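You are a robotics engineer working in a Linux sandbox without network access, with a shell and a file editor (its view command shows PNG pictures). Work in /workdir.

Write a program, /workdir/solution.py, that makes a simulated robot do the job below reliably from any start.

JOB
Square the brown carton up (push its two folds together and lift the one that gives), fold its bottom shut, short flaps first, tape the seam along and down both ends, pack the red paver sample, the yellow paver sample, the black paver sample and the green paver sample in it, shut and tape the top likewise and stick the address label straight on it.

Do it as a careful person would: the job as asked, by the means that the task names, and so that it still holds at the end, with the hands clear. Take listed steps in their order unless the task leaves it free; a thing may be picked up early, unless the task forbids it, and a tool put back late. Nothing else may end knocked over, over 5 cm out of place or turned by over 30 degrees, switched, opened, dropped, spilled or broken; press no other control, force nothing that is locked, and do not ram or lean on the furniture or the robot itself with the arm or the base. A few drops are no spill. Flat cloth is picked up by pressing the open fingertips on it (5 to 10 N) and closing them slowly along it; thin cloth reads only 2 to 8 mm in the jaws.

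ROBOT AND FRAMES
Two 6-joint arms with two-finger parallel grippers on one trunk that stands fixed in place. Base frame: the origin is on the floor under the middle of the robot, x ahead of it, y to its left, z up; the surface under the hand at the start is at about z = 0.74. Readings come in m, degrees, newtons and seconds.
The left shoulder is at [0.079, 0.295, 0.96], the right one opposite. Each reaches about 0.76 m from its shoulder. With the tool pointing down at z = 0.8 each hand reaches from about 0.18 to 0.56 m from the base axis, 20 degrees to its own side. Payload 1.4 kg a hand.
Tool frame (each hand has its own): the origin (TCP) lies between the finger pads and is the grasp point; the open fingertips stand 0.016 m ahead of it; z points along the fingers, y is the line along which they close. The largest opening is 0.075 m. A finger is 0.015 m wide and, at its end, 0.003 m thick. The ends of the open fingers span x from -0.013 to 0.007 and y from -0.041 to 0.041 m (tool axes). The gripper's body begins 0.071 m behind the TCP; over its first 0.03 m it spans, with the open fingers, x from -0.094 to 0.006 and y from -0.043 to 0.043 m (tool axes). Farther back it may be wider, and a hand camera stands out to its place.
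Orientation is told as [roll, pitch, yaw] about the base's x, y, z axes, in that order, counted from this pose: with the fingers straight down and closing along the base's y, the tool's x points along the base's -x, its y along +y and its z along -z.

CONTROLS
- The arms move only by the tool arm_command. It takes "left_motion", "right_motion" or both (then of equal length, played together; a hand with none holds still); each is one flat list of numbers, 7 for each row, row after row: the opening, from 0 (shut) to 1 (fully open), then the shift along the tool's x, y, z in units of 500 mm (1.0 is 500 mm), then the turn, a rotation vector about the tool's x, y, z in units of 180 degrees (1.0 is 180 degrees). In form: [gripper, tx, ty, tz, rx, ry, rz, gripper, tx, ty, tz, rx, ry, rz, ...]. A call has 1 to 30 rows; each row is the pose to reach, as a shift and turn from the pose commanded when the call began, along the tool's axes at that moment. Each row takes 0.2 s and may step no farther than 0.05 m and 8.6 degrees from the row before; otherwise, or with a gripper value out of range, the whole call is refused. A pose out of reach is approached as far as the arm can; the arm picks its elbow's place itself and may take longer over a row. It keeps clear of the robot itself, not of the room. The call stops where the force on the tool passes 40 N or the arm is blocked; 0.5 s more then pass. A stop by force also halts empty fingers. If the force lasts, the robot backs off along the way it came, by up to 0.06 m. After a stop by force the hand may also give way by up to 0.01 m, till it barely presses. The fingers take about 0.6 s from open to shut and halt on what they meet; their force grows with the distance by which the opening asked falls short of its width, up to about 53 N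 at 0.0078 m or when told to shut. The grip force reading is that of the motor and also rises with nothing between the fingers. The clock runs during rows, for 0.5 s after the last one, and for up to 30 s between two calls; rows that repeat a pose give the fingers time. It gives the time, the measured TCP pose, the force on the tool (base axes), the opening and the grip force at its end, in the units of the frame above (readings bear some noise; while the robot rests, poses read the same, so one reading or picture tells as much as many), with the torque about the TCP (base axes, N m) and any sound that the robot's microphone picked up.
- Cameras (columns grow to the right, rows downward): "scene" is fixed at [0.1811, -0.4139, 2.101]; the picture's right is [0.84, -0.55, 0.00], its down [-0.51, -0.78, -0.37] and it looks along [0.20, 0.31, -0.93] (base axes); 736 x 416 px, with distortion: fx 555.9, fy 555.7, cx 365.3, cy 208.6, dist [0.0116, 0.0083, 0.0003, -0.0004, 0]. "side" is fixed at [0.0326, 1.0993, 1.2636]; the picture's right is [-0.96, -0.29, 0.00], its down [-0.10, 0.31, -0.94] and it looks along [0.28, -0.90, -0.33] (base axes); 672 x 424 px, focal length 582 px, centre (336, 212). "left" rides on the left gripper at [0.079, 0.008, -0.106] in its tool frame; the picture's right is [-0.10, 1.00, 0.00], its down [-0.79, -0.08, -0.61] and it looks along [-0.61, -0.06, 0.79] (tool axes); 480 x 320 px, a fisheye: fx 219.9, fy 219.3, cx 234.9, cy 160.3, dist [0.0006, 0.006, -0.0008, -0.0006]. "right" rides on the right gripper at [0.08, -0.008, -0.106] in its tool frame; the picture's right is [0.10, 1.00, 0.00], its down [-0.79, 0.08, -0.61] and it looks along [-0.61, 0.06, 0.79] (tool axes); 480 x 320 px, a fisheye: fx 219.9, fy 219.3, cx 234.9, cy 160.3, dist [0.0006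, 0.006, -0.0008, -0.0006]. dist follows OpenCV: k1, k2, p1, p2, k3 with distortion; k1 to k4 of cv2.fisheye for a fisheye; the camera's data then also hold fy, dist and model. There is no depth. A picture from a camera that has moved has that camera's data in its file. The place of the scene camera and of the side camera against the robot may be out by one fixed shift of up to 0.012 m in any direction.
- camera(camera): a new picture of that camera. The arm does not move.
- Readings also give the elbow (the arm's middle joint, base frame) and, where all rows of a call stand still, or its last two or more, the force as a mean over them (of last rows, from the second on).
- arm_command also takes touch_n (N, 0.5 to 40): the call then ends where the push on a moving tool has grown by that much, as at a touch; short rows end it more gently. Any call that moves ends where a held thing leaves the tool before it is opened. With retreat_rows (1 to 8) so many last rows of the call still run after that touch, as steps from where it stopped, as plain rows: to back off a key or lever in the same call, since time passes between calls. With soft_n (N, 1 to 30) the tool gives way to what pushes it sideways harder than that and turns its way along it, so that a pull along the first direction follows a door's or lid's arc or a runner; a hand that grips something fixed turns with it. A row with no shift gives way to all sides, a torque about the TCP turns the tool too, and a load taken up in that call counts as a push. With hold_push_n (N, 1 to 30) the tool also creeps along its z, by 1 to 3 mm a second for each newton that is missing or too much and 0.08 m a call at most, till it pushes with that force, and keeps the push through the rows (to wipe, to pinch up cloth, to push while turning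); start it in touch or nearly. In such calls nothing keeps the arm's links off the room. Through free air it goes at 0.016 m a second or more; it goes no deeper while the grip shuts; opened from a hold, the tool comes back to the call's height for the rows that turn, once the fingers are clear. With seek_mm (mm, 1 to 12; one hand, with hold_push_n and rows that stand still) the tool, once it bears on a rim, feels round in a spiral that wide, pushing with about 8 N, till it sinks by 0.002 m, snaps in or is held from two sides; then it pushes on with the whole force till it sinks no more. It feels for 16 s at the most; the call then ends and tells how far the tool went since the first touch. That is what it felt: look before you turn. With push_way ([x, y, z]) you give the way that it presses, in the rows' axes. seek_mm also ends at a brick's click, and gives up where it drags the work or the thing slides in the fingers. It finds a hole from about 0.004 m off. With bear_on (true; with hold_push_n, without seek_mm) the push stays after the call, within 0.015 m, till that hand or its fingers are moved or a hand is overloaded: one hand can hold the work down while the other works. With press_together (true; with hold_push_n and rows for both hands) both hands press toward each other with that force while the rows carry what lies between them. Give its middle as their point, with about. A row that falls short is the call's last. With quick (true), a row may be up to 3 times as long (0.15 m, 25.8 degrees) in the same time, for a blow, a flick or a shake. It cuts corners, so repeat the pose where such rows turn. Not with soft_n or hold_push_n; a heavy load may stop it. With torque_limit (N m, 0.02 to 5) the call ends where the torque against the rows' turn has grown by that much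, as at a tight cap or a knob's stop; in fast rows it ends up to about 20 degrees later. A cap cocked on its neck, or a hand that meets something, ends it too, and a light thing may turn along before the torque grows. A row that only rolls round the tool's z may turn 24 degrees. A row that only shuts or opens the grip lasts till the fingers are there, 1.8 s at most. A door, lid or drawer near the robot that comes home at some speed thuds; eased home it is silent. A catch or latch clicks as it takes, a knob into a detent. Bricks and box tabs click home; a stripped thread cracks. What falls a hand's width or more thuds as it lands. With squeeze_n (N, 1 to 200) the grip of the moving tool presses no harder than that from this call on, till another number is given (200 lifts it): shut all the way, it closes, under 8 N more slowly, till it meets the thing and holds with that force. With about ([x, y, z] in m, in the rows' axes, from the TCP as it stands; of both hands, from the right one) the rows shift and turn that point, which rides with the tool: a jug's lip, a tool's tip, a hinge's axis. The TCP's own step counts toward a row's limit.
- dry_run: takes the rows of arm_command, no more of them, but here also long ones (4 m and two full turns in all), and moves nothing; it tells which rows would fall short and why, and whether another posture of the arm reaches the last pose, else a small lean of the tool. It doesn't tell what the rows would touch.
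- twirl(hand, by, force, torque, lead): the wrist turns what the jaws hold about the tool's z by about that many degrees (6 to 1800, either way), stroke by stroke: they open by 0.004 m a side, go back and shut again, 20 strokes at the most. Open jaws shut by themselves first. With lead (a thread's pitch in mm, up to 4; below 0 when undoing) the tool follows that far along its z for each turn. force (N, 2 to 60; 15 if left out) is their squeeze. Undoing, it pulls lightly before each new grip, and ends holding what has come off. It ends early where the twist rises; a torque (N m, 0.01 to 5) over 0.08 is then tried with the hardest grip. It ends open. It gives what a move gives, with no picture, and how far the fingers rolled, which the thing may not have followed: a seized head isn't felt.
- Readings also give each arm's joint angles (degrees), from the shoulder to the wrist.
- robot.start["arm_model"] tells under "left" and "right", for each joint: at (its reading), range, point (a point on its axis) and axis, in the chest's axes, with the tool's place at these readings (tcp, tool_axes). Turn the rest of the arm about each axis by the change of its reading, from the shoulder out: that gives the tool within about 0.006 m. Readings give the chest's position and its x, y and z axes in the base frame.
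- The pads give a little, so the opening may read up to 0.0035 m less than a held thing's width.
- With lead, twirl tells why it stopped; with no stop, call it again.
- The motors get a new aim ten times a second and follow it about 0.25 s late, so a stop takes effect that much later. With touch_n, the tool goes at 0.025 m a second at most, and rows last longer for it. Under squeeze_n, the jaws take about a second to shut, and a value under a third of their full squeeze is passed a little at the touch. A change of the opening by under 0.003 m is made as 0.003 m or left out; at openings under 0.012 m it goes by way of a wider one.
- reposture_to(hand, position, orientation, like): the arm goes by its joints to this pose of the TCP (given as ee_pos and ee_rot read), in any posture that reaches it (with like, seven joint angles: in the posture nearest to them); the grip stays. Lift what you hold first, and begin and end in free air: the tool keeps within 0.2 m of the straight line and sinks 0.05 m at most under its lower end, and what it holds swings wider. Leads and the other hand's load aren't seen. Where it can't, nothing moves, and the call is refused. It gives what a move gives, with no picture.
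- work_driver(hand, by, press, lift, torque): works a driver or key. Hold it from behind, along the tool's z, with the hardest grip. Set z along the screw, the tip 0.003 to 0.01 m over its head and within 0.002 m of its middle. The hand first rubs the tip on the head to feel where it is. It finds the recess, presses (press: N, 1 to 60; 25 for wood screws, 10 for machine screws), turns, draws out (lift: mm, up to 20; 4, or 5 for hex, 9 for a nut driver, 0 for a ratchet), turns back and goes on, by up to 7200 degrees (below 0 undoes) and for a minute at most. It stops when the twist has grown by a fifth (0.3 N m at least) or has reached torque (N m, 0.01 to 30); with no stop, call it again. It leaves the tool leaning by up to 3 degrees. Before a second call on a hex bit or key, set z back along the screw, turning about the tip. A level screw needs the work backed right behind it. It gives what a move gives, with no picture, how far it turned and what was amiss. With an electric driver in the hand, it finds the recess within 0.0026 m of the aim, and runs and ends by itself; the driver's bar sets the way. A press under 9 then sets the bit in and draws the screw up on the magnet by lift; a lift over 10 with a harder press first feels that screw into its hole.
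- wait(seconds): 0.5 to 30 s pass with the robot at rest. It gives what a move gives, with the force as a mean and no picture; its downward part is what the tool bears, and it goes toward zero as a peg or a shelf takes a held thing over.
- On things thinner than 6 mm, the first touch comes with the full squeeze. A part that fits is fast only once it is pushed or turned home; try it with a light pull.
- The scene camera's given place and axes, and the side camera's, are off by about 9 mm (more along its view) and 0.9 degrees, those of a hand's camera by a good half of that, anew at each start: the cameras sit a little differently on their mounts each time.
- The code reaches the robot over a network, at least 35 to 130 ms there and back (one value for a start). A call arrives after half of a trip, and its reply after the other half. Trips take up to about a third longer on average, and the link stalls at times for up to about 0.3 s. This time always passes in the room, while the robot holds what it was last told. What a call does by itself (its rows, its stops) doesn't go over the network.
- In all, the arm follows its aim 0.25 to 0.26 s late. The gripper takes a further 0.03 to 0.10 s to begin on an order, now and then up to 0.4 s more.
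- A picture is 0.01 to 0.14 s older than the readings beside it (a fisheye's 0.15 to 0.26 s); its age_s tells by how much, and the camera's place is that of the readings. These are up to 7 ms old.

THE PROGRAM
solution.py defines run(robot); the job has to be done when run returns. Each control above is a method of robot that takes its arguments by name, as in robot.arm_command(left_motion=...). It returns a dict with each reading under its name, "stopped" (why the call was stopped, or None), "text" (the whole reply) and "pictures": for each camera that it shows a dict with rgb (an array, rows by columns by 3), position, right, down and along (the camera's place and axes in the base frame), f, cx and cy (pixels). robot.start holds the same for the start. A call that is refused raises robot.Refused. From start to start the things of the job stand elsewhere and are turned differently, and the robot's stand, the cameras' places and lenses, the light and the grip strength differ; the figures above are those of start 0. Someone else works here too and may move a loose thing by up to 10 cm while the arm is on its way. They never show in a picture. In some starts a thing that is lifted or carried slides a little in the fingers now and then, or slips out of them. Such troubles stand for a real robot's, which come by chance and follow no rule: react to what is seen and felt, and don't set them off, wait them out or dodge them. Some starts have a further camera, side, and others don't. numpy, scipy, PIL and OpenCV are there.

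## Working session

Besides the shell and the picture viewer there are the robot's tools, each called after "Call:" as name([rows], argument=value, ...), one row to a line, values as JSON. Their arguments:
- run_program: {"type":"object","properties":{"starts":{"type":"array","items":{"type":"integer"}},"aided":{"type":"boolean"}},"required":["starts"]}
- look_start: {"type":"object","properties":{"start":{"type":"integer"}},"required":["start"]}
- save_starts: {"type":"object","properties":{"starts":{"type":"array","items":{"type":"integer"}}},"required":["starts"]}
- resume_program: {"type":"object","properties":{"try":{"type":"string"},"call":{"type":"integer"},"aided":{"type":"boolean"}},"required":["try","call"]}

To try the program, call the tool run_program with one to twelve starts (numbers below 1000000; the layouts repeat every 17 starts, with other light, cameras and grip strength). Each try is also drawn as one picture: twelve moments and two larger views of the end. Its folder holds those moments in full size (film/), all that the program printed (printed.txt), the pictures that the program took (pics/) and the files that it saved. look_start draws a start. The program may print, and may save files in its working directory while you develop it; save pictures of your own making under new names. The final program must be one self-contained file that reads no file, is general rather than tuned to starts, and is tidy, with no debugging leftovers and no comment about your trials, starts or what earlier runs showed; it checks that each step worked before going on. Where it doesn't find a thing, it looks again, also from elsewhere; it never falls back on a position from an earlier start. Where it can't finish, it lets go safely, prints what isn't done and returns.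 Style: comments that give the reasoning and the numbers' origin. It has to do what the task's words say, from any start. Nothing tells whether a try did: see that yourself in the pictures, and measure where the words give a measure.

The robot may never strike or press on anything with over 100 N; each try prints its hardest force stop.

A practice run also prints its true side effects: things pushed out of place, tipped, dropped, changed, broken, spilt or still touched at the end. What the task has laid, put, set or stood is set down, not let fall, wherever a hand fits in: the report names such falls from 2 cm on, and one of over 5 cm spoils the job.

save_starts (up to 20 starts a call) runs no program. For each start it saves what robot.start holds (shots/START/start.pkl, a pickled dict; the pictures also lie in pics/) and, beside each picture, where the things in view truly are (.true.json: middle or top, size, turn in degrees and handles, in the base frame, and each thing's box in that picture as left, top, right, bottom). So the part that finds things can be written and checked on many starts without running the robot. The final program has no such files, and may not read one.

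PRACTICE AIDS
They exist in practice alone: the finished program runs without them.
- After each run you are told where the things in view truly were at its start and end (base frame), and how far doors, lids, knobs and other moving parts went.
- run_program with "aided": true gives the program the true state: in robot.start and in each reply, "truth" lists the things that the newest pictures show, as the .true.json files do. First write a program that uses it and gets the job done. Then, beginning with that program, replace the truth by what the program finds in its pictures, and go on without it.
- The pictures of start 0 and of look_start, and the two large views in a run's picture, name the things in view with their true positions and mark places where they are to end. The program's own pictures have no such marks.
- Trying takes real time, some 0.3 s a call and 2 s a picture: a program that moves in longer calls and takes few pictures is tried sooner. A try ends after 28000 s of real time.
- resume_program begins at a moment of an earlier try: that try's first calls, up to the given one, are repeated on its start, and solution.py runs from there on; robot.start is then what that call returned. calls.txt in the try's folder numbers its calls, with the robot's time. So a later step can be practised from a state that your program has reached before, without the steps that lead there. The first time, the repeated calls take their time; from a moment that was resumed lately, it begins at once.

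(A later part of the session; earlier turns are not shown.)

Call:
run_program(starts=[136,137,138,139,141,142,143,146,147,148,151,152])

```text
start 136: the program ran to its end; ended at 1025 s after 526 calls; force stops 0; side effects: none; picture: runs/091_start136/film.png
truly, at the start (base frame, m): paver sample middle [0.324, 0.241, 0.757], turned -135.0 degrees; brown carton inside top [0.481, -0.087, 0.818], turned -109.0 degrees; paver sample middle [0.338, -0.013, 0.757], turned 6.0 degrees; paver sample middle [0.487, 0.12, 0.757], turned -85.0 degrees; paver sample middle [0.443, 0.233, 0.757], turned 75.0 degrees; address label middle [0.58, 0.12, 0.815], turned -90.0 degrees; brown carton back bottom flap middle [0.392, -0.215, 0.751], turned to 0.0 degrees (shut 90.0, open 0.0); brown carton front bottom flap middle [0.439, -0.073, 0.742], turned to 0.0 degrees (shut 90.0, open 0.0); brown carton left bottom flap middle [0.454, -0.041, 0.748], turned to 0.0 degrees (shut 90.0, open 0.0); label feeder middle [0.606, 0.12, 0.777], turned -90.0 degrees; brown carton right bottom flap middle [0.384, -0.25, 0.744], turned to -0.0 degrees (shut 90.0, open 0.0); brown carton back wall middle [0.473, -0.243, 0.751], turned to 178.0 degrees (shut 90.0, open 0.0); brown carton left wall middle [0.532, -0.067, 0.748], turned to 2.0 degrees (shut 90.0, open 0.0); brown carton right wall middle [0.462, -0.276, 0.744], turned to 2.0 degrees (shut 90.0, open 0.0); brown carton back top flap middle [0.555, -0.27, 0.751], turned to 0.0 degrees (shut 90.0, open 0.0); brown carton front top flap middle [0.603, -0.128, 0.742], turned to 0.0 degrees (shut 90.0, open 0.0)
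truly, at the end (base frame, m): brown carton middle [0.469, -0.076, 0.79], turned -59.0 degrees; paver sample middle [0.469, -0.146, 0.765], turned -147.0 degrees; brown carton inside top [0.403, -0.116, 0.748], turned -59.0 degrees; paver sample middle [0.402, -0.196, 0.765], turned 30.0 degrees; paver sample middle [0.47, -0.149, 0.8], turned -149.0 degrees; paver sample middle [0.405, -0.199, 0.8], turned 31.0 degrees; address label middle [0.431, -0.107, 0.84], turned -150.0 degrees; red tape gun middle [0.484, -0.536, 0.769], turned 8.0 degrees
truly, parts that move: brown carton back bottom flap turns from 90 (shut) to 0 (open) degrees: 0 at the start, -20.6 to 90.3 on the way, 90 at the end; brown carton front bottom flap turns from 90 (shut) to 0 (open) degrees: 0 at the start, -0.5 to 90.3 on the way, 90 at the end; brown carton left bottom flap turns from 90 (shut) to 0 (open) degrees: 0 at the start, 0 to 122.3 on the way, 89.7 at the end; brown carton right bottom flap turns from 90 (shut) to 0 (open) degrees: -0 at the start, -0 to 116.8 on the way, 89.7 at the end; brown carton back wall turns from 90 (shut) to 0 (open) degrees: 178 at the start, 45 to 178 on the way, 92.6 at the end; brown carton left wall turns from 90 (shut) to 0 (open) degrees: 2 at the start, 2 to 135 on the way, 87.4 at the end; brown carton right wall turns from 90 (shut) to 0 (open) degrees: 2 at the start, 2 to 135 on the way, 87.4 at the end; brown carton back top flap turns from 90 (shut) to 0 (open) degrees: 0 at the start, -1.5 to 90.3 on the way, 90.1 at the end
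Done: look the table over.
Done: make room.
Done: square the carton up.
Done: stand it bottom up.
Done: fold the bottom shut.
Done: tape the bottom.
Done: turn the carton upright.
Done: pack the red paver.
Done: pack the yellow paver.
Done: pack the black paver.
Done: pack the green paver.
Done: fold the top shut.
Done: tape the top.
Done: stick the label on.
Done: put the tape gun back.

start 137: the program ran to its end; ended at 1026 s after 506 calls; force stops 1, the hardest at 40 N; side effects: none; picture: runs/091_start137/film.png
truly, at the start (base frame, m): brown carton middle [0.46, -0.175, 0.742], turned -90.0 degrees; paver sample middle [0.415, 0.079, 0.757], turned 72.0 degrees; brown carton inside top [0.418, -0.175, 0.818], turned -90.0 degrees; paver sample middle [0.339, 0.185, 0.757], turned -156.0 degrees; paver sample middle [0.434, 0.185, 0.757], turned 142.0 degrees; paver sample middle [0.539, 0.182, 0.757], turned -102.0 degrees; address label middle [0.58, 0.07, 0.815], turned -90.0 degrees; brown carton left bottom flap middle [0.378, -0.14, 0.748], turned to 0.0 degrees (shut 90.0, open 0.0); brown carton front bottom flap middle [0.374, -0.175, 0.742], turned to 0.0 degrees (shut 90.0, open 0.0); brown carton left wall middle [0.46, -0.14, 0.748], turned to 2.0 degrees (shut 90.0, open 0.0); brown carton left top flap middle [0.542, -0.14, 0.748], turned to 0.0 degrees (shut 90.0, open 0.0); brown carton back bottom flap middle [0.374, -0.325, 0.751], turned to 0.0 degrees (shut 90.0, open 0.0); brown carton front top flap middle [0.546, -0.175, 0.742], turned to 0.0 degrees (shut 90.0, open 0.0); brown carton back wall middle [0.46, -0.325, 0.751], turned to 178.0 degrees (shut 90.0, open 0.0); brown carton right bottom flap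 middle [0.378, -0.36, 0.744], turned to -0.0 degrees (shut 90.0, open 0.0); brown carton right wall middle [0.46, -0.36, 0.744], turned to 2.0 degrees (shut 90.0, open 0.0)
truly, at the end (base frame, m): brown carton middle [0.461, -0.072, 0.79], turned -53.0 degrees; paver sample middle [0.472, -0.144, 0.765], turned 38.0 degrees; brown carton inside top [0.4, -0.118, 0.748], turned -53.0 degrees; paver sample middle [0.407, -0.194, 0.765], turned -144.0 degrees; paver sample middle [0.47, -0.143, 0.8], turned 38.0 degrees; paver sample middle [0.404, -0.193, 0.8], turned -143.0 degrees; address label middle [0.43, -0.103, 0.84], turned -143.0 degrees; red tape gun middle [0.485, -0.581, 0.769], turned 9.0 degrees
truly, parts that move: brown carton left bottom flap turns from 90 (shut) to 0 (open) degrees: 0 at the start, -0.8 to 126.7 on the way, 89.7 at the end; brown carton front bottom flap turns from 90 (shut) to 0 (open) degrees: 0 at the start, -1.1 to 90.3 on the way, 90 at the end; brown carton left wall turns from 90 (shut) to 0 (open) degrees: 2 at the start, 2 to 135 on the way, 87.4 at the end; brown carton left top flap turns from 90 (shut) to 0 (open) degrees: 0 at the start, 0 to 112.2 on the way, 90 at the end; brown carton back bottom flap turns from 90 (shut) to 0 (open) degrees: 0 at the start, -21.1 to 90.3 on the way, 90 at the end; brown carton front top flap turns from 90 (shut) to 0 (open) degrees: 0 at the start, -3.7 to 90.3 on the way, 90.3 at the end; brown carton back wall turns from 90 (shut) to 0 (open) degrees: 178 at the start, 45 to 178 on the way, 92.6 at the end; brown carton right bottom flap turns from 90 (shut) to 0 (open) degrees: -0 at the start, -0 to 115.5 on the way, 89.7 at the end
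Done: look the table over.
Done: make room.
Done: square the carton up.
Done: stand it bottom up.
Done: fold the bottom shut.
Done: tape the bottom.
Done: turn the carton upright.
Done: pack the red paver.
Done: pack the yellow paver.
Done: pack the black paver.
Done: pack the green paver.
Done: fold the top shut.
Done: tape the top.
Done: stick the label on.
Done: put the tape gun back.

start 138: the program ran to its end; ended at 1091 s after 554 calls; force stops 0; side effects: none; picture: runs/091_start138/film.png
truly, at the start (base frame, m): brown carton middle [0.395, -0.164, 0.742], turned -66.0 degrees; paver sample middle [0.368, 0.21, 0.757], turned 87.0 degrees; brown carton inside top [0.357, -0.181, 0.818], turned -66.0 degrees; paver sample middle [0.356, 0.071, 0.757], turned -89.0 degrees; paver sample middle [0.614, -0.033, 0.757], turned 124.0 degrees; paver sample middle [0.486, 0.204, 0.757], turned 22.0 degrees; address label middle [0.583, 0.218, 0.815], turned -95.0 degrees; brown carton left bottom flap middle [0.306, -0.165, 0.748], turned to 0.0 degrees (shut 90.0, open 0.0); brown carton left wall middle [0.381, -0.132, 0.748], turned to 2.0 degrees (shut 90.0, open 0.0); brown carton front bottom flap middle [0.317, -0.199, 0.742], turned to 0.0 degrees (shut 90.0, open 0.0); brown carton left top flap middle [0.456, -0.098, 0.748], turned to 0.0 degrees (shut 90.0, open 0.0); brown carton front top flap middle [0.474, -0.128, 0.742], turned to 0.0 degrees (shut 90.0, open 0.0); brown carton back bottom flap middle [0.378, -0.336, 0.751], turned to 0.0 degrees (shut 90.0, open 0.0); brown carton back wall middle [0.457, -0.3, 0.751], turned to 178.0 degrees (shut 90.0, open 0.0); label feeder middle [0.609, 0.216, 0.777], turned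 -95.0 degrees; brown carton right bottom flap middle [0.396, -0.366, 0.744], turned to -0.0 degrees (shut 90.0, open 0.0)
truly, at the end (base frame, m): brown carton middle [0.482, -0.066, 0.79], turned -56.0 degrees; paver sample middle [0.489, -0.141, 0.765], turned 36.0 degrees; brown carton inside top [0.418, -0.109, 0.748], turned -56.0 degrees; paver sample middle [0.427, -0.193, 0.765], turned -147.0 degrees; paver sample middle [0.49, -0.137, 0.8], turned 35.0 degrees; paver sample middle [0.425, -0.186, 0.8], turned 31.0 degrees; address label middle [0.446, -0.096, 0.84], turned -147.0 degrees
truly, parts that move: brown carton left bottom flap turns from 90 (shut) to 0 (open) degrees: 0 at the start, -1.3 to 127.1 on the way, 89.7 at the end; brown carton left wall turns from 90 (shut) to 0 (open) degrees: 2 at the start, 2 to 135 on the way, 87.6 at the end; brown carton front bottom flap turns from 90 (shut) to 0 (open) degrees: 0 at the start, -0.9 to 90.4 on the way, 90 at the end; brown carton left top flap turns from 90 (shut) to 0 (open) degrees: 0 at the start, 0 to 111.6 on the way, 90 at the end; brown carton front top flap turns from 90 (shut) to 0 (open) degrees: 0 at the start, -3.6 to 90.3 on the way, 90.3 at the end; brown carton back bottom flap turns from 90 (shut) to 0 (open) degrees: 0 at the start, -21.8 to 90.3 on the way, 90 at the end; brown carton back wall turns from 90 (shut) to 0 (open) degrees: 178 at the start, 45 to 178 on the way, 92.4 at the end; brown carton right bottom flap turns from 90 (shut) to 0 (open) degrees: -0 at the start, -0 to 120 on the way, 89.7 at the end
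Done: look the table over.
Done: make room.
Done: square the carton up.
Done: stand it bottom up.
Done: fold the bottom shut.
Done: tape the bottom.
Done: turn the carton upright.
Done: pack the red paver.
Done: pack the yellow paver.
Done: pack the black paver.
Done: pack the green paver.
Done: fold the top shut.
Done: tape the top.
Done: stick the label on.
Done: put the tape gun back.

start 139: the program ran to its end; ended at 1044 s after 521 calls; force stops 0; side effects: none; picture: runs/091_start139/film.png
truly, at the start (base frame, m): brown carton middle [0.377, -0.113, 0.742], turned -6.0 degrees; paver sample middle [0.397, 0.194, 0.757], turned -162.0 degrees; brown carton inside top [0.373, -0.155, 0.818], turned -6.0 degrees; paver sample middle [0.285, 0.099, 0.757], turned -66.0 degrees; paver sample middle [0.301, 0.272, 0.757], turned 157.0 degrees; paver sample middle [0.383, 0.074, 0.757], turned 174.0 degrees; address label middle [0.532, 0.138, 0.815], turned -114.0 degrees; brown carton left wall middle [0.342, -0.109, 0.748], turned to 2.0 degrees (shut 90.0, open 0.0); brown carton left top flap middle [0.351, -0.027, 0.748], turned to 0.0 degrees (shut 90.0, open 0.0); brown carton front top flap middle [0.386, -0.027, 0.742], turned to 0.0 degrees (shut 90.0, open 0.0); brown carton left bottom flap middle [0.334, -0.191, 0.748], turned to 0.0 degrees (shut 90.0, open 0.0); brown carton front bottom flap middle [0.369, -0.199, 0.742], turned to 0.0 degrees (shut 90.0, open 0.0); brown carton back wall middle [0.527, -0.128, 0.751], turned to 178.0 degrees (shut 90.0, open 0.0); brown carton back top flap middle [0.535, -0.042, 0.751], turned to 0.0 degrees (shut 90.0, open 0.0); label feeder middle [0.556, 0.127, 0.777], turned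 -114.0 degrees; brown carton back bottom flap middle [0.518, -0.214, 0.751], turned to 0.0 degrees (shut 90.0, open 0.0)
truly, at the end (base frame, m): brown carton middle [0.485, -0.065, 0.79], turned -55.0 degrees; paver sample middle [0.497, -0.138, 0.765], turned -146.0 degrees; brown carton inside top [0.422, -0.109, 0.748], turned -55.0 degrees; paver sample middle [0.421, -0.18, 0.765], turned -144.0 degrees; paver sample middle [0.492, -0.134, 0.8], turned 36.0 degrees; paver sample middle [0.422, -0.183, 0.8], turned -146.0 degrees; address label middle [0.446, -0.097, 0.84], turned -146.0 degrees; red tape gun middle [0.426, -0.526, 0.769], turned 15.0 degrees
truly, parts that move: brown carton left wall turns from 90 (shut) to 0 (open) degrees: 2 at the start, 2 to 135 on the way, 87.5 at the end; brown carton left top flap turns from 90 (shut) to 0 (open) degrees: 0 at the start, 0 to 105.6 on the way, 90 at the end; brown carton front top flap turns from 90 (shut) to 0 (open) degrees: 0 at the start, -3.4 to 90.3 on the way, 90.3 at the end; brown carton left bottom flap turns from 90 (shut) to 0 (open) degrees: 0 at the start, -0.4 to 117.6 on the way, 89.7 at the end; brown carton front bottom flap turns from 90 (shut) to 0 (open) degrees: 0 at the start, -0.9 to 90.3 on the way, 90 at the end; brown carton back wall turns from 90 (shut) to 0 (open) degrees: 178 at the start, 45 to 178 on the way, 92.5 at the end; brown carton back top flap turns from 90 (shut) to 0 (open) degrees: 0 at the start, -1.3 to 90.3 on the way, 90 at the end; brown carton back bottom flap turns from 90 (shut) to 0 (open) degrees: 0 at the start, -20.4 to 90.3 on the way, 90 at the end
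Done: look the table over.
Done: make room.
Done: square the carton up.
Done: stand it bottom up.
Done: fold the bottom shut.
Done: tape the bottom.
Done: turn the carton upright.
Done: pack the red paver.
Done: pack the yellow paver.
Done: pack the black paver.
Done: pack the green paver.
Done: fold the top shut.
Done: tape the top.
Done: stick the label on.
Done: put the tape gun back.

start 141: the program ran to its end; ended at 993 s after 496 calls; force stops 1, the hardest at 40 N; side effects: none; picture: runs/091_start141/film.png
truly, at the start (base frame, m): brown carton middle [0.495, -0.102, 0.742], turned -78.0 degrees; paver sample middle [0.373, 0.096, 0.757], turned -90.0 degrees; brown carton inside top [0.454, -0.111, 0.818], turned -78.0 degrees; paver sample middle [0.248, 0.319, 0.757], turned 38.0 degrees; paver sample middle [0.344, 0.204, 0.757], turned 92.0 degrees; paver sample middle [0.242, 0.015, 0.757], turned -154.0 degrees; address label middle [0.475, 0.232, 0.815], turned -101.0 degrees; label feeder middle [0.501, 0.227, 0.777], turned -101.0 degrees; brown carton left bottom flap middle [0.407, -0.085, 0.748], turned to 0.0 degrees (shut 90.0, open 0.0); brown carton front bottom flap middle [0.411, -0.12, 0.742], turned to 0.1 degrees (shut 90.0, open 0.0); brown carton left wall middle [0.488, -0.068, 0.748], turned to 2.0 degrees (shut 90.0, open 0.0); brown carton back bottom flap middle [0.443, -0.267, 0.751], turned to 0.0 degrees (shut 90.0, open 0.0); brown carton back wall middle [0.527, -0.248, 0.751], turned to 178.0 degrees (shut 90.0, open 0.0); brown carton left top flap middle [0.568, -0.05, 0.748], turned to 0.0 degrees (shut 90.0, open 0.0); brown carton front top flap middle [0.58, -0.084, 0.742], turned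 to 0.0 degrees (shut 90.0, open 0.0); brown carton right wall middle [0.534, -0.283, 0.744], turned to 2.0 degrees (shut 90.0, open 0.0)
truly, at the end (base frame, m): brown carton middle [0.474, -0.067, 0.79], turned -53.0 degrees; paver sample middle [0.487, -0.146, 0.765], turned -143.0 degrees; brown carton inside top [0.413, -0.114, 0.748], turned -53.0 degrees; paver sample middle [0.422, -0.192, 0.765], turned 36.0 degrees; paver sample middle [0.487, -0.141, 0.8], turned 34.0 degrees; paver sample middle [0.422, -0.189, 0.8], turned -144.0 degrees; address label middle [0.44, -0.096, 0.84], turned -143.0 degrees; red tape gun middle [0.423, -0.44, 0.769], turned -4.0 degrees
truly, parts that move: brown carton left bottom flap turns from 90 (shut) to 0 (open) degrees: 0 at the start, 0 to 128.3 on the way, 89.7 at the end; brown carton front bottom flap turns from 90 (shut) to 0 (open) degrees: 0.1 at the start, -0.9 to 90.3 on the way, 90 at the end; brown carton left wall turns from 90 (shut) to 0 (open) degrees: 2 at the start, 2 to 135 on the way, 87.4 at the end; brown carton back bottom flap turns from 90 (shut) to 0 (open) degrees: 0 at the start, -20.9 to 90.3 on the way, 90 at the end; brown carton back wall turns from 90 (shut) to 0 (open) degrees: 178 at the start, 45 to 178 on the way, 92.6 at the end; brown carton left top flap turns from 90 (shut) to 0 (open) degrees: 0 at the start, 0 to 114.7 on the way, 89.9 at the end; brown carton front top flap turns from 90 (shut) to 0 (open) degrees: 0 at the start, -4.2 to 90.3 on the way, 90.2 at the end; brown carton right wall turns from 90 (shut) to 0 (open) degrees: 2 at the start, 2 to 135 on the way, 87.4 at the end
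Done: look the table over.
Done: make room.
Done: square the carton up.
Done: stand it bottom up.
Done: fold the bottom shut.
Done: tape the bottom.
Done: turn the carton upright.
Done: pack the red paver.
Done: pack the yellow paver.
Done: pack the black paver.
Done: pack the green paver.
Done: fold the top shut.
Done: tape the top.
Done: stick the label on.
Done: put the tape gun back.

start 142: the program ran to its end; ended at 935 s after 477 calls; force stops 0; side effects: none; picture: runs/091_start142/film.png
truly, at the start (base frame, m): brown carton middle [0.504, -0.159, 0.742], turned -110.0 degrees; paver sample middle [0.539, 0.232, 0.757], turned 59.0 degrees; brown carton inside top [0.464, -0.144, 0.818], turned -110.0 degrees; paver sample middle [0.411, 0.155, 0.757], turned -96.0 degrees; paver sample middle [0.396, 0.244, 0.757], turned 97.0 degrees; paver sample middle [0.548, 0.123, 0.757], turned 46.0 degrees; address label middle [0.693, 0.14, 0.815], turned -77.0 degrees; brown carton front bottom flap middle [0.423, -0.129, 0.742], turned to 0.0 degrees (shut 90.0, open 0.0); brown carton left bottom flap middle [0.439, -0.097, 0.748], turned to 0.0 degrees (shut 90.0, open 0.0); brown carton back bottom flap middle [0.371, -0.27, 0.751], turned to 0.0 degrees (shut 90.0, open 0.0); brown carton right bottom flap middle [0.362, -0.304, 0.744], turned to -0.0 degrees (shut 90.0, open 0.0); brown carton left wall middle [0.516, -0.126, 0.748], turned to 2.0 degrees (shut 90.0, open 0.0); brown carton back wall middle [0.452, -0.3, 0.751], turned to 178.0 degrees (shut 90.0, open 0.0); brown carton left top flap middle [0.593, -0.155, 0.748], turned to 0.0 degrees (shut 90.0, open 0.0); brown carton front top flap middle [0.585,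 -0.189, 0.742], turned to 0.0 degrees (shut 90.0, open 0.0); brown carton back top flap middle [0.533, -0.329, 0.751], turned to 0.0 degrees (shut 90.0, open 0.0)
truly, at the end (base frame, m): brown carton middle [0.482, -0.083, 0.79], turned -55.0 degrees; paver sample middle [0.488, -0.156, 0.765], turned 36.0 degrees; brown carton inside top [0.419, -0.127, 0.748], turned -55.0 degrees; paver sample middle [0.422, -0.201, 0.765], turned -147.0 degrees; paver sample middle [0.495, -0.159, 0.8], turned 38.0 degrees; paver sample middle [0.424, -0.205, 0.8], turned 35.0 degrees; address label middle [0.448, -0.115, 0.84], turned -146.0 degrees
truly, parts that move: brown carton front bottom flap turns from 90 (shut) to 0 (open) degrees: 0 at the start, -0.6 to 90.4 on the way, 90 at the end; brown carton left bottom flap turns from 90 (shut) to 0 (open) degrees: 0 at the start, -0.6 to 128.2 on the way, 89.7 at the end; brown carton back bottom flap turns from 90 (shut) to 0 (open) degrees: 0 at the start, -21.5 to 90.3 on the way, 90 at the end; brown carton right bottom flap turns from 90 (shut) to 0 (open) degrees: -0 at the start, -0 to 112.5 on the way, 89.7 at the end; brown carton left wall turns from 90 (shut) to 0 (open) degrees: 2 at the start, 2 to 135 on the way, 88.1 at the end; brown carton back wall turns from 90 (shut) to 0 (open) degrees: 178 at the start, 45 to 178 on the way, 91.9 at the end; brown carton left top flap turns from 90 (shut) to 0 (open) degrees: 0 at the start, 0 to 113.7 on the way, 90 at the end; brown carton front top flap turns from 90 (shut) to 0 (open) degrees: 0 at the start, -3.2 to 90.3 on the way, 90.3 at the end
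Done: look the table over.
Done: make room.
Done: square the carton up.
Done: stand it bottom up.
Done: fold the bottom shut.
Done: tape the bottom.
Done: turn the carton upright.
Done: pack the red paver.
Done: pack the yellow paver.
Done: pack the black paver.
Done: pack the green paver.
Done: fold the top shut.
Done: tape the top.
Done: stick the label on.
Done: put the tape gun back.

start 143: the program ran to its end; ended at 655 s after 346 calls; force stops 0; side effects: none; picture: runs/091_start143/film.png
truly, at the start (base frame, m): brown carton middle [0.341, -0.108, 0.742], turned -78.0 degrees; paver sample middle [0.312, 0.133, 0.757], turned -97.0 degrees; brown carton inside top [0.299, -0.116, 0.818], turned -78.0 degrees; paver sample middle [0.291, 0.273, 0.757], turned -113.0 degrees; paver sample middle [0.411, 0.092, 0.757], turned -107.0 degrees; paver sample middle [0.383, 0.259, 0.757], turned 12.0 degrees; address label middle [0.549, 0.183, 0.815], turned -55.0 degrees; brown carton left bottom flap middle [0.253, -0.09, 0.748], turned to 0.0 degrees (shut 90.0, open 0.0); brown carton left wall middle [0.333, -0.073, 0.748], turned to 2.0 degrees (shut 90.0, open 0.0); brown carton front bottom flap middle [0.256, -0.125, 0.742], turned to 0.0 degrees (shut 90.0, open 0.0); brown carton left top flap middle [0.414, -0.057, 0.748], turned to 0.0 degrees (shut 90.0, open 0.0); label feeder middle [0.57, 0.198, 0.777], turned -55.0 degrees; brown carton front top flap middle [0.425, -0.09, 0.742], turned to 0.0 degrees (shut 90.0, open 0.0); brown carton back bottom flap middle [0.287, -0.272, 0.751], turned to 0.0 degrees (shut 90.0, open 0.0); brown carton back wall middle [0.371, -0.254, 0.751], turned to 178.0 degrees (shut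 90.0, open 0.0); brown carton right bottom flap middle [0.298, -0.306, 0.744], turned to -0.0 degrees (shut 90.0, open 0.0)
truly, at the end (base frame, m): brown carton middle [0.483, -0.066, 0.79], turned -53.0 degrees; paver sample middle [0.493, -0.137, 0.765], turned -142.0 degrees; brown carton inside top [0.422, -0.112, 0.748], turned -53.0 degrees; paver sample middle [0.433, -0.189, 0.765], turned -144.0 degrees; paver sample middle [0.571, 0.182, 0.833], turned -62.0 degrees; paver sample middle [0.383, 0.259, 0.757], turned 12.0 degrees; address label middle [0.549, 0.183, 0.815], turned -55.0 degrees; red tape gun middle [0.318, -0.565, 0.769], turned 39.0 degrees
truly, parts that move: brown carton left bottom flap turns from 90 (shut) to 0 (open) degrees: 0 at the start, -1.1 to 120.3 on the way, 89.9 at the end; brown carton left wall turns from 90 (shut) to 0 (open) degrees: 2 at the start, 2 to 135 on the way, 88.1 at the end; brown carton front bottom flap turns from 90 (shut) to 0 (open) degrees: 0 at the start, -0.9 to 90.4 on the way, 90.2 at the end; brown carton left top flap turns from 90 (shut) to 0 (open) degrees: 0 at the start, 0 to 1.9 on the way, 0.9 at the end; brown carton front top flap turns from 90 (shut) to 0 (open) degrees: 0 at the start, -3.9 to 3 on the way, 1.4 at the end; brown carton back bottom flap turns from 90 (shut) to 0 (open) degrees: 0 at the start, -21.1 to 90.3 on the way, 90.2 at the end; brown carton back wall turns from 90 (shut) to 0 (open) degrees: 178 at the start, 45 to 178 on the way, 91.9 at the end; brown carton right bottom flap turns from 90 (shut) to 0 (open) degrees: -0 at the start, -0.1 to 114 on the way, 89.9 at the end
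Done: look the table over.
Done: make room.
Done: square the carton up.
Done: stand it bottom up.
Done: fold the bottom shut.
Done: tape the bottom.
Done: turn the carton upright.
Done: pack the red paver.
Done: pack the yellow paver.
Stopped: no hand can reach the black. Not done: pack the black paver, pack the green paver, fold the top shut, tape the top, stick the label on, put the tape gun back.

start 146: the program ran to its end; ended at 1059 s after 533 calls; force stops 0; side effects: none; picture: runs/091_start146/film.png
truly, at the start (base frame, m): brown carton middle [0.345, -0.13, 0.742], turned -76.0 degrees; paver sample middle [0.298, 0.094, 0.757], turned -58.0 degrees; brown carton inside top [0.304, -0.14, 0.818], turned -76.0 degrees; paver sample middle [0.438, 0.194, 0.757], turned -41.0 degrees; paver sample middle [0.427, 0.085, 0.757], turned 20.0 degrees; paver sample middle [0.404, 0.294, 0.757], turned 11.0 degrees; address label middle [0.533, 0.087, 0.815], turned -87.0 degrees; brown carton left bottom flap middle [0.256, -0.115, 0.748], turned to 0.0 degrees (shut 90.0, open 0.0); brown carton left wall middle [0.337, -0.096, 0.748], turned to 2.0 degrees (shut 90.0, open 0.0); brown carton front bottom flap middle [0.261, -0.15, 0.742], turned to 0.0 degrees (shut 90.0, open 0.0); brown carton left top flap middle [0.417, -0.076, 0.748], turned to 0.0 degrees (shut 90.0, open 0.0); brown carton front top flap middle [0.429, -0.109, 0.742], turned to 0.0 degrees (shut 90.0, open 0.0); brown carton back bottom flap middle [0.296, -0.296, 0.751], turned to 0.0 degrees (shut 90.0, open 0.0); brown carton back wall middle [0.38, -0.275, 0.751], turned to 178.0 degrees (shut 90.0, open 0.0); brown carton back top flap middle [0.464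, -0.255, 0.751], turned to 0.0 degrees (shut 90.0, open 0.0); label feeder middle [0.559, 0.088, 0.777], turned -87.0 degrees
truly, at the end (base frame, m): brown carton middle [0.479, -0.075, 0.79], turned -60.0 degrees; paver sample middle [0.484, -0.15, 0.765], turned 27.0 degrees; brown carton inside top [0.412, -0.114, 0.748], turned -60.0 degrees; paver sample middle [0.413, -0.191, 0.765], turned -153.0 degrees; paver sample middle [0.487, -0.155, 0.8], turned 32.0 degrees; paver sample middle [0.412, -0.19, 0.8], turned 30.0 degrees; address label middle [0.44, -0.103, 0.84], turned -150.0 degrees; red tape gun middle [0.44, -0.501, 0.769], turned -12.0 degrees
truly, parts that move: brown carton left bottom flap turns from 90 (shut) to 0 (open) degrees: 0 at the start, 0 to 111.9 on the way, 89.7 at the end; brown carton left wall turns from 90 (shut) to 0 (open) degrees: 2 at the start, 2 to 135 on the way, 87.4 at the end; brown carton front bottom flap turns from 90 (shut) to 0 (open) degrees: 0 at the start, -0.7 to 90.3 on the way, 90 at the end; brown carton left top flap turns from 90 (shut) to 0 (open) degrees: 0 at the start, 0 to 105.8 on the way, 90 at the end; brown carton front top flap turns from 90 (shut) to 0 (open) degrees: 0 at the start, -4 to 90.3 on the way, 90.3 at the end; brown carton back bottom flap turns from 90 (shut) to 0 (open) degrees: 0 at the start, -20.6 to 90.3 on the way, 90 at the end; brown carton back wall turns from 90 (shut) to 0 (open) degrees: 178 at the start, 45 to 178 on the way, 92.6 at the end; brown carton back top flap turns from 90 (shut) to 0 (open) degrees: 0 at the start, 0 to 90.3 on the way, 90.1 at the end
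Done: look the table over.
Done: make room.
Done: square the carton up.
Done: stand it bottom up.
Done: fold the bottom shut.
Done: tape the bottom.
Done: turn the carton upright.
Done: pack the red paver.
Done: pack the yellow paver.
Done: pack the black paver.
Done: pack the green paver.
Done: fold the top shut.
Done: tape the top.
Done: stick the label on.
Done: put the tape gun back.

start 147: the program ran to its end; ended at 972 s after 453 calls; force stops 30, the hardest at 40 N; side effects: none; picture: runs/091_start147/film.png
truly, at the start (base frame, m): brown carton middle [0.489, -0.1, 0.742], turned -66.0 degrees; paver sample middle [0.386, 0.129, 0.757], turned 28.0 degrees; brown carton inside top [0.45, -0.117, 0.818], turned -66.0 degrees; paver sample middle [0.511, 0.338, 0.757], turned 62.0 degrees; paver sample middle [0.461, 0.241, 0.757], turned 148.0 degrees; paver sample middle [0.346, 0.229, 0.757], turned -84.0 degrees; address label middle [0.598, 0.167, 0.815], turned -88.0 degrees; brown carton left bottom flap middle [0.399, -0.101, 0.748], turned to 0.0 degrees (shut 90.0, open 0.0); brown carton front bottom flap middle [0.41, -0.135, 0.742], turned to 0.0 degrees (shut 90.0, open 0.0); brown carton left wall middle [0.475, -0.068, 0.748], turned to 2.0 degrees (shut 90.0, open 0.0); brown carton back bottom flap middle [0.47, -0.272, 0.751], turned to 0.0 degrees (shut 90.0, open 0.0); brown carton left top flap middle [0.55, -0.034, 0.748], turned to 0.0 degrees (shut 90.0, open 0.0); label feeder middle [0.624, 0.168, 0.777], turned -88.0 degrees; brown carton front top flap middle [0.568, -0.065, 0.742], turned to 0.0 degrees (shut 90.0, open 0.0); brown carton back wall middle [0.549, -0.237, 0.751], turned to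 178.0 degrees (shut 90.0, open 0.0); brown carton right bottom flap middle [0.488, -0.302, 0.744], turned to -0.0 degrees (shut 90.0, open 0.0)
truly, at the end (base frame, m): brown carton middle [0.343, -0.187, 0.864], turned -53.0 degrees; paver sample middle [0.379, 0.323, 0.757], turned 91.0 degrees; brown carton inside top [0.404, -0.14, 0.906], turned -53.0 degrees; paver sample middle [0.511, 0.338, 0.757], turned 62.0 degrees; paver sample middle [0.461, 0.241, 0.757], turned 148.0 degrees; paver sample middle [0.346, 0.229, 0.757], turned -84.0 degrees; address label middle [0.598, 0.167, 0.815], turned -88.0 degrees
truly, parts that move: brown carton left bottom flap turns from 90 (shut) to 0 (open) degrees: 0 at the start, -0.2 to 121.5 on the way, 90 at the end; brown carton front bottom flap turns from 90 (shut) to 0 (open) degrees: 0 at the start, -0.5 to 90.3 on the way, 90.3 at the end; brown carton left wall turns from 90 (shut) to 0 (open) degrees: 2 at the start, 2 to 135 on the way, 87.4 at the end; brown carton back bottom flap turns from 90 (shut) to 0 (open) degrees: 0 at the start, -21.6 to 90.3 on the way, 90.3 at the end; brown carton left top flap turns from 90 (shut) to 0 (open) degrees: 0 at the start, 0 to 1.9 on the way, 0.8 at the end; brown carton front top flap turns from 90 (shut) to 0 (open) degrees: 0 at the start, -3.8 to 2 on the way, 1.3 at the end; brown carton back wall turns from 90 (shut) to 0 (open) degrees: 178 at the start, 45 to 178 on the way, 92.6 at the end; brown carton right bottom flap turns from 90 (shut) to 0 (open) degrees: -0 at the start, -0 to 118.4 on the way, 90 at the end
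Done: look the table over.
Done: make room.
Done: square the carton up.
Done: stand it bottom up.
Done: fold the bottom shut.
Stopped: the right hand has no room to take the gun. Not done: tape the bottom, turn the carton upright, pack the red paver, pack the yellow paver, pack the black paver, pack the green paver, fold the top shut, tape the top, stick the label on, put the tape gun back.

start 148: the program ran to its end; ended at 996 s after 534 calls; force stops 0; side effects: none; picture: runs/091_start148/film.png
truly, at the start (base frame, m): paver sample middle [0.38, 0.082, 0.757], turned 131.0 degrees; brown carton inside top [0.468, -0.075, 0.818], turned -90.0 degrees; paver sample middle [0.362, 0.248, 0.757], turned 7.0 degrees; paver sample middle [0.477, 0.109, 0.757], turned 24.0 degrees; paver sample middle [0.483, 0.239, 0.757], turned 40.0 degrees; address label middle [0.63, 0.17, 0.815], turned -90.0 degrees; brown carton left bottom flap middle [0.428, -0.04, 0.748], turned to 0.0 degrees (shut 90.0, open 0.0); brown carton front bottom flap middle [0.424, -0.075, 0.742], turned to 0.0 degrees (shut 90.0, open 0.0); brown carton back bottom flap middle [0.424, -0.225, 0.751], turned to 0.0 degrees (shut 90.0, open 0.0); brown carton left wall middle [0.51, -0.04, 0.748], turned to 2.0 degrees (shut 90.0, open 0.0); brown carton right bottom flap middle [0.428, -0.26, 0.744], turned to -0.0 degrees (shut 90.0, open 0.0); brown carton back wall middle [0.51, -0.225, 0.751], turned to 178.0 degrees (shut 90.0, open 0.0); label feeder middle [0.656, 0.17, 0.777], turned -90.0 degrees; brown carton right wall middle [0.51, -0.26, 0.744], turned to 2.0 degrees (shut 90.0, open 0.0); brown carton left top flap middle [0.592, -0.04, 0.748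], turned to 0.0 degrees (shut 90.0, open 0.0); brown carton front top flap middle [0.596, -0.075, 0.742], turned to 0.0 degrees (shut 90.0, open 0.0)
truly, at the end (base frame, m): brown carton middle [0.487, -0.076, 0.79], turned -56.0 degrees; paver sample middle [0.494, -0.146, 0.765], turned 35.0 degrees; brown carton inside top [0.424, -0.119, 0.748], turned -56.0 degrees; paver sample middle [0.423, -0.19, 0.765], turned -146.0 degrees; paver sample middle [0.496, -0.152, 0.8], turned 35.0 degrees; paver sample middle [0.429, -0.197, 0.8], turned 36.0 degrees; address label middle [0.63, 0.17, 0.815], turned -90.0 degrees; red tape gun middle [0.404, -0.523, 0.769], turned 38.0 degrees
truly, parts that move: brown carton left bottom flap turns from 90 (shut) to 0 (open) degrees: 0 at the start, -0.5 to 127.9 on the way, 89.7 at the end; brown carton front bottom flap turns from 90 (shut) to 0 (open) degrees: 0 at the start, -1 to 90.4 on the way, 90 at the end; brown carton back bottom flap turns from 90 (shut) to 0 (open) degrees: 0 at the start, -21.2 to 90.3 on the way, 90 at the end; brown carton left wall turns from 90 (shut) to 0 (open) degrees: 2 at the start, 2 to 135 on the way, 87.7 at the end; brown carton right bottom flap turns from 90 (shut) to 0 (open) degrees: -0 at the start, -0 to 113.6 on the way, 89.7 at the end; brown carton back wall turns from 90 (shut) to 0 (open) degrees: 178 at the start, 45 to 178 on the way, 92.3 at the end; brown carton right wall turns from 90 (shut) to 0 (open) degrees: 2 at the start, 2 to 135 on the way, 87.7 at the end; brown carton left top flap turns from 90 (shut) to 0 (open) degrees: 0 at the start, 0 to 112.5 on the way, 89.7 at the end
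Done: look the table over.
Done: make room.
Done: square the carton up.
Done: stand it bottom up.
Done: fold the bottom shut.
Done: tape the bottom.
Done: turn the carton upright.
Done: pack the red paver.
Done: pack the yellow paver.
Done: pack the black paver.
Done: pack the green paver.
Done: fold the top shut.
Stopped: the tape does not stick all along. Not done: tape the top, stick the label on, put the tape gun back.

start 151: the program ran to its end; ended at 798 s after 402 calls; force stops 0; side effects: none; picture: runs/091_start151/film.png
truly, at the start (base frame, m): brown carton middle [0.391, -0.217, 0.742], turned -10.0 degrees; paver sample middle [0.422, 0.191, 0.757], turned 123.0 degrees; brown carton inside top [0.383, -0.259, 0.818], turned -10.0 degrees; paver sample middle [0.325, 0.116, 0.757], turned -87.0 degrees; paver sample middle [0.427, 0.004, 0.757], turned 9.0 degrees; paver sample middle [0.327, 0.028, 0.757], turned 153.0 degrees; address label middle [0.555, 0.025, 0.815], turned -66.0 degrees; brown carton left wall middle [0.356, -0.211, 0.748], turned to 2.0 degrees (shut 90.0, open 0.0); brown carton left top flap middle [0.371, -0.13, 0.748], turned to 0.0 degrees (shut 90.0, open 0.0); brown carton left bottom flap middle [0.342, -0.292, 0.748], turned to 0.0 degrees (shut 90.0, open 0.0); brown carton front top flap middle [0.406, -0.132, 0.742], turned to 0.0 degrees (shut 90.0, open 0.0); brown carton front bottom flap middle [0.376, -0.302, 0.742], turned to 0.0 degrees (shut 90.0, open 0.0); label feeder middle [0.578, 0.036, 0.777], turned -66.0 degrees; brown carton back wall middle [0.538, -0.244, 0.751], turned to 178.0 degrees (shut 90.0, open 0.0); brown carton back top flap middle [0.554, -0.159,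 0.751], turned to 0.0 degrees (shut 90.0, open 0.0); brown carton back bottom flap middle [0.523, -0.329, 0.751], turned to 0.0 degrees (shut 90.0, open 0.0)
truly, at the end (base frame, m): brown carton middle [0.474, -0.064, 0.79], turned -53.0 degrees; paver sample middle [0.485, -0.139, 0.765], turned 37.0 degrees; brown carton inside top [0.413, -0.11, 0.748], turned -53.0 degrees; paver sample middle [0.417, -0.187, 0.765], turned -143.0 degrees; paver sample middle [0.387, 0.264, 0.757], turned 124.0 degrees; paver sample middle [0.501, 0.299, 0.757], turned -123.0 degrees; address label middle [0.555, 0.025, 0.815], turned -66.0 degrees; red tape gun middle [0.284, -0.652, 0.769], turned 23.0 degrees
truly, parts that move: brown carton left wall turns from 90 (shut) to 0 (open) degrees: 2 at the start, 2 to 135 on the way, 87.4 at the end; brown carton left top flap turns from 90 (shut) to 0 (open) degrees: 0 at the start, 0 to 1.6 on the way, 0.7 at the end; brown carton left bottom flap turns from 90 (shut) to 0 (open) degrees: 0 at the start, -0.5 to 125.6 on the way, 89.9 at the end; brown carton front top flap turns from 90 (shut) to 0 (open) degrees: 0 at the start, -2.1 to 4 on the way, 1.3 at the end; brown carton front bottom flap turns from 90 (shut) to 0 (open) degrees: 0 at the start, -0.3 to 90.3 on the way, 90.2 at the end; brown carton back wall turns from 90 (shut) to 0 (open) degrees: 178 at the start, 45 to 178 on the way, 92.6 at the end; brown carton back top flap turns from 90 (shut) to 0 (open) degrees: 0 at the start, -5.6 to 1.4 on the way, -0.7 at the end; brown carton back bottom flap turns from 90 (shut) to 0 (open) degrees: 0 at the start, -21.6 to 90.3 on the way, 90.2 at the end
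Done: look the table over.
Done: make room.
Done: square the carton up.
Done: stand it bottom up.
Done: fold the bottom shut.
Done: tape the bottom.
Done: turn the carton upright.
Done: pack the red paver.
Done: pack the yellow paver.
Stopped: cannot get hold of the black. Not done: pack the black paver, pack the green paver, fold the top shut, tape the top, stick the label on, put the tape gun back.

start 152: the program ran to its end; ended at 606 s after 309 calls; force stops 0; side effects: none; picture: runs/091_start152/film.png
truly, at the start (base frame, m): paver sample middle [0.301, -0.005, 0.757], turned -38.0 degrees; brown carton inside top [0.452, -0.169, 0.818], turned -121.0 degrees; paver sample middle [0.319, 0.214, 0.757], turned 101.0 degrees; paver sample middle [0.422, 0.014, 0.757], turned 20.0 degrees; paver sample middle [0.412, 0.211, 0.757], turned 171.0 degrees; address label middle [0.563, 0.047, 0.815], turned -116.0 degrees; brown carton back bottom flap middle [0.337, -0.275, 0.751], turned to 0.0 degrees (shut 90.0, open 0.0); brown carton front bottom flap middle [0.414, -0.146, 0.742], turned to 0.0 degrees (shut 90.0, open 0.0); brown carton left bottom flap middle [0.435, -0.118, 0.748], turned to 0.0 degrees (shut 90.0, open 0.0); brown carton right bottom flap middle [0.322, -0.307, 0.744], turned to -0.0 degrees (shut 90.0, open 0.0); brown carton back wall middle [0.411, -0.319, 0.751], turned to 178.0 degrees (shut 90.0, open 0.0); brown carton left wall middle [0.506, -0.16, 0.748], turned to 2.0 degrees (shut 90.0, open 0.0); brown carton right wall middle [0.393, -0.35, 0.744], turned to 2.0 degrees (shut 90.0, open 0.0); brown carton back top flap middle [0.485, -0.364, 0.751], turned to 0.0 degrees (shut 90.0, open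 0.0); brown carton front top flap middle [0.562, -0.235, 0.742], turned to 0.0 degrees (shut 90.0, open 0.0); brown carton left top flap middle [0.577, -0.203, 0.748], turned to 0.0 degrees (shut 90.0, open 0.0)
truly, at the end (base frame, m): brown carton middle [0.34, -0.203, 0.864], turned -51.0 degrees; paver sample middle [0.526, 0.21, 0.757], turned 123.0 degrees; brown carton inside top [0.4, -0.155, 0.906], turned -51.0 degrees; paver sample middle [0.319, 0.214, 0.757], turned 101.0 degrees; paver sample middle [0.408, 0.312, 0.757], turned 91.0 degrees; paver sample middle [0.412, 0.211, 0.757], turned 171.0 degrees; address label middle [0.562, 0.058, 0.815], turned -122.0 degrees; red tape gun middle [0.289, -0.662, 0.769], turned 24.0 degrees
truly, parts that move: brown carton back bottom flap turns from 90 (shut) to 0 (open) degrees: 0 at the start, -21 to 90.3 on the way, 90 at the end; brown carton front bottom flap turns from 90 (shut) to 0 (open) degrees: 0 at the start, -0.7 to 90.3 on the way, 90 at the end; brown carton left bottom flap turns from 90 (shut) to 0 (open) degrees: 0 at the start, -0.8 to 127.5 on the way, 89.7 at the end; brown carton right bottom flap turns from 90 (shut) to 0 (open) degrees: -0 at the start, -0 to 113.3 on the way, 89.7 at the end; brown carton back wall turns from 90 (shut) to 0 (open) degrees: 178 at the start, 45 to 178 on the way, 92.5 at the end; brown carton left wall turns from 90 (shut) to 0 (open) degrees: 2 at the start, 2 to 135 on the way, 87.5 at the end; brown carton right wall turns from 90 (shut) to 0 (open) degrees: 2 at the start, 2 to 135 on the way, 87.4 at the end; brown carton back top flap turns from 90 (shut) to 0 (open) degrees: 0 at the start, -0.4 to 0.8 on the way, -0.2 at the end
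Done: look the table over.
Done: make room.
Done: square the carton up.
Done: stand it bottom up.
Done: fold the bottom shut.
Stopped: the tape does not stick all along. Not done: tape the bottom, turn the carton upright, pack the red paver, pack the yellow paver, pack the black paver, pack the green paver, fold the top shut, tape the top, stick the label on, put the tape gun back.
```

```bash
cd /workdir; ls; ls dev; ls -d tries/* 2>/dev/null | tail -20; wc -l dev/*.py | tail -40
```

```text
dev
pics
runs
shots
solution.py
start0
v
__pycache__
an_base.py
an_body.py
an_c.py
an_cal2.py
an_col.py
an_f.py
an_flap.py
an_g.py
an_guard.py
an_guard2.py
an_gun.py
an_j.py
an_k.py
an_kp.py
an_lay.py
an_lay2.py
an_m.py
an_m2.py
an_o.py
an_ortho.py
an_p.py
an_r.py
an_tab.py
an_tape.py
an_tape2.py
an_turn.py
an_turn2.py
an_turn3.py
an_x.py
build.py
calib.py
calposes.py
cam.py
core.py
d_black.py
d_black2.py
d_black3.py
d_blk.py
d_brace.py
d_fix.py
d_fork.py
d_fork2.py
d_gun.py
d_gun2.py
d_gun3.py
d_near.py
d_pack.py
d_plat.py
d_pop.py
d_pop2.py
d_pop3.py
d_push.py
d_push2.py
d_push3.py
d_room.py
d_scan.py
d_scan2.py
d_slide.py
d_steady.py
d_steady2.py
d_steady3.py
d_steady4.py
dbg.py
design.py
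dry.py
dryall.sh
e1.py
ed.py
fake.py
flaps.py
harness.py
job.py
job_v0.py
job_v1.py
job_v2.py
job_v3.py
job_v4.py
job_v5.py
job_v6.py
job_v7.py
job_v8.py
kin.py
lay_draw.py
layouts.pkl
lib0.py
mont.py
new
old8
plan.py
rec.py
reg.py
replay.py
s2.py
s3.py
s4.py
s5.py
s6.py
s7.py
s8.py
search.py
see.py
see_v1.py
shape.py
show.py
sol_v1.py
t_first.py
t_see.py
t_top.py
x_stand.py
xh.py
    47 dev/fake.py
    73 dev/flaps.py
    89 dev/harness.py
  1240 dev/job.py
   680 dev/job_v0.py
   740 dev/job_v1.py
   899 dev/job_v2.py
   941 dev/job_v3.py
   966 dev/job_v4.py
  1031 dev/job_v5.py
  1061 dev/job_v6.py
  1110 dev/job_v7.py
  1162 dev/job_v8.py
   145 dev/kin.py
    21 dev/lay_draw.py
    86 dev/lib0.py
    20 dev/mont.py
    84 dev/plan.py
    43 dev/rec.py
   109 dev/reg.py
    41 dev/replay.py
    28 dev/s2.py
    18 dev/s3.py
     9 dev/s4.py
    24 dev/s5.py
    28 dev/s6.py
     8 dev/s7.py
     9 dev/s8.py
    33 dev/search.py
   146 dev/see.py
   181 dev/see_v1.py
    56 dev/shape.py
    19 dev/show.py
  2308 dev/sol_v1.py
    31 dev/t_first.py
    29 dev/t_see.py
    48 dev/t_top.py
    32 dev/x_stand.py
    29 dev/xh.py
 15403 total
```

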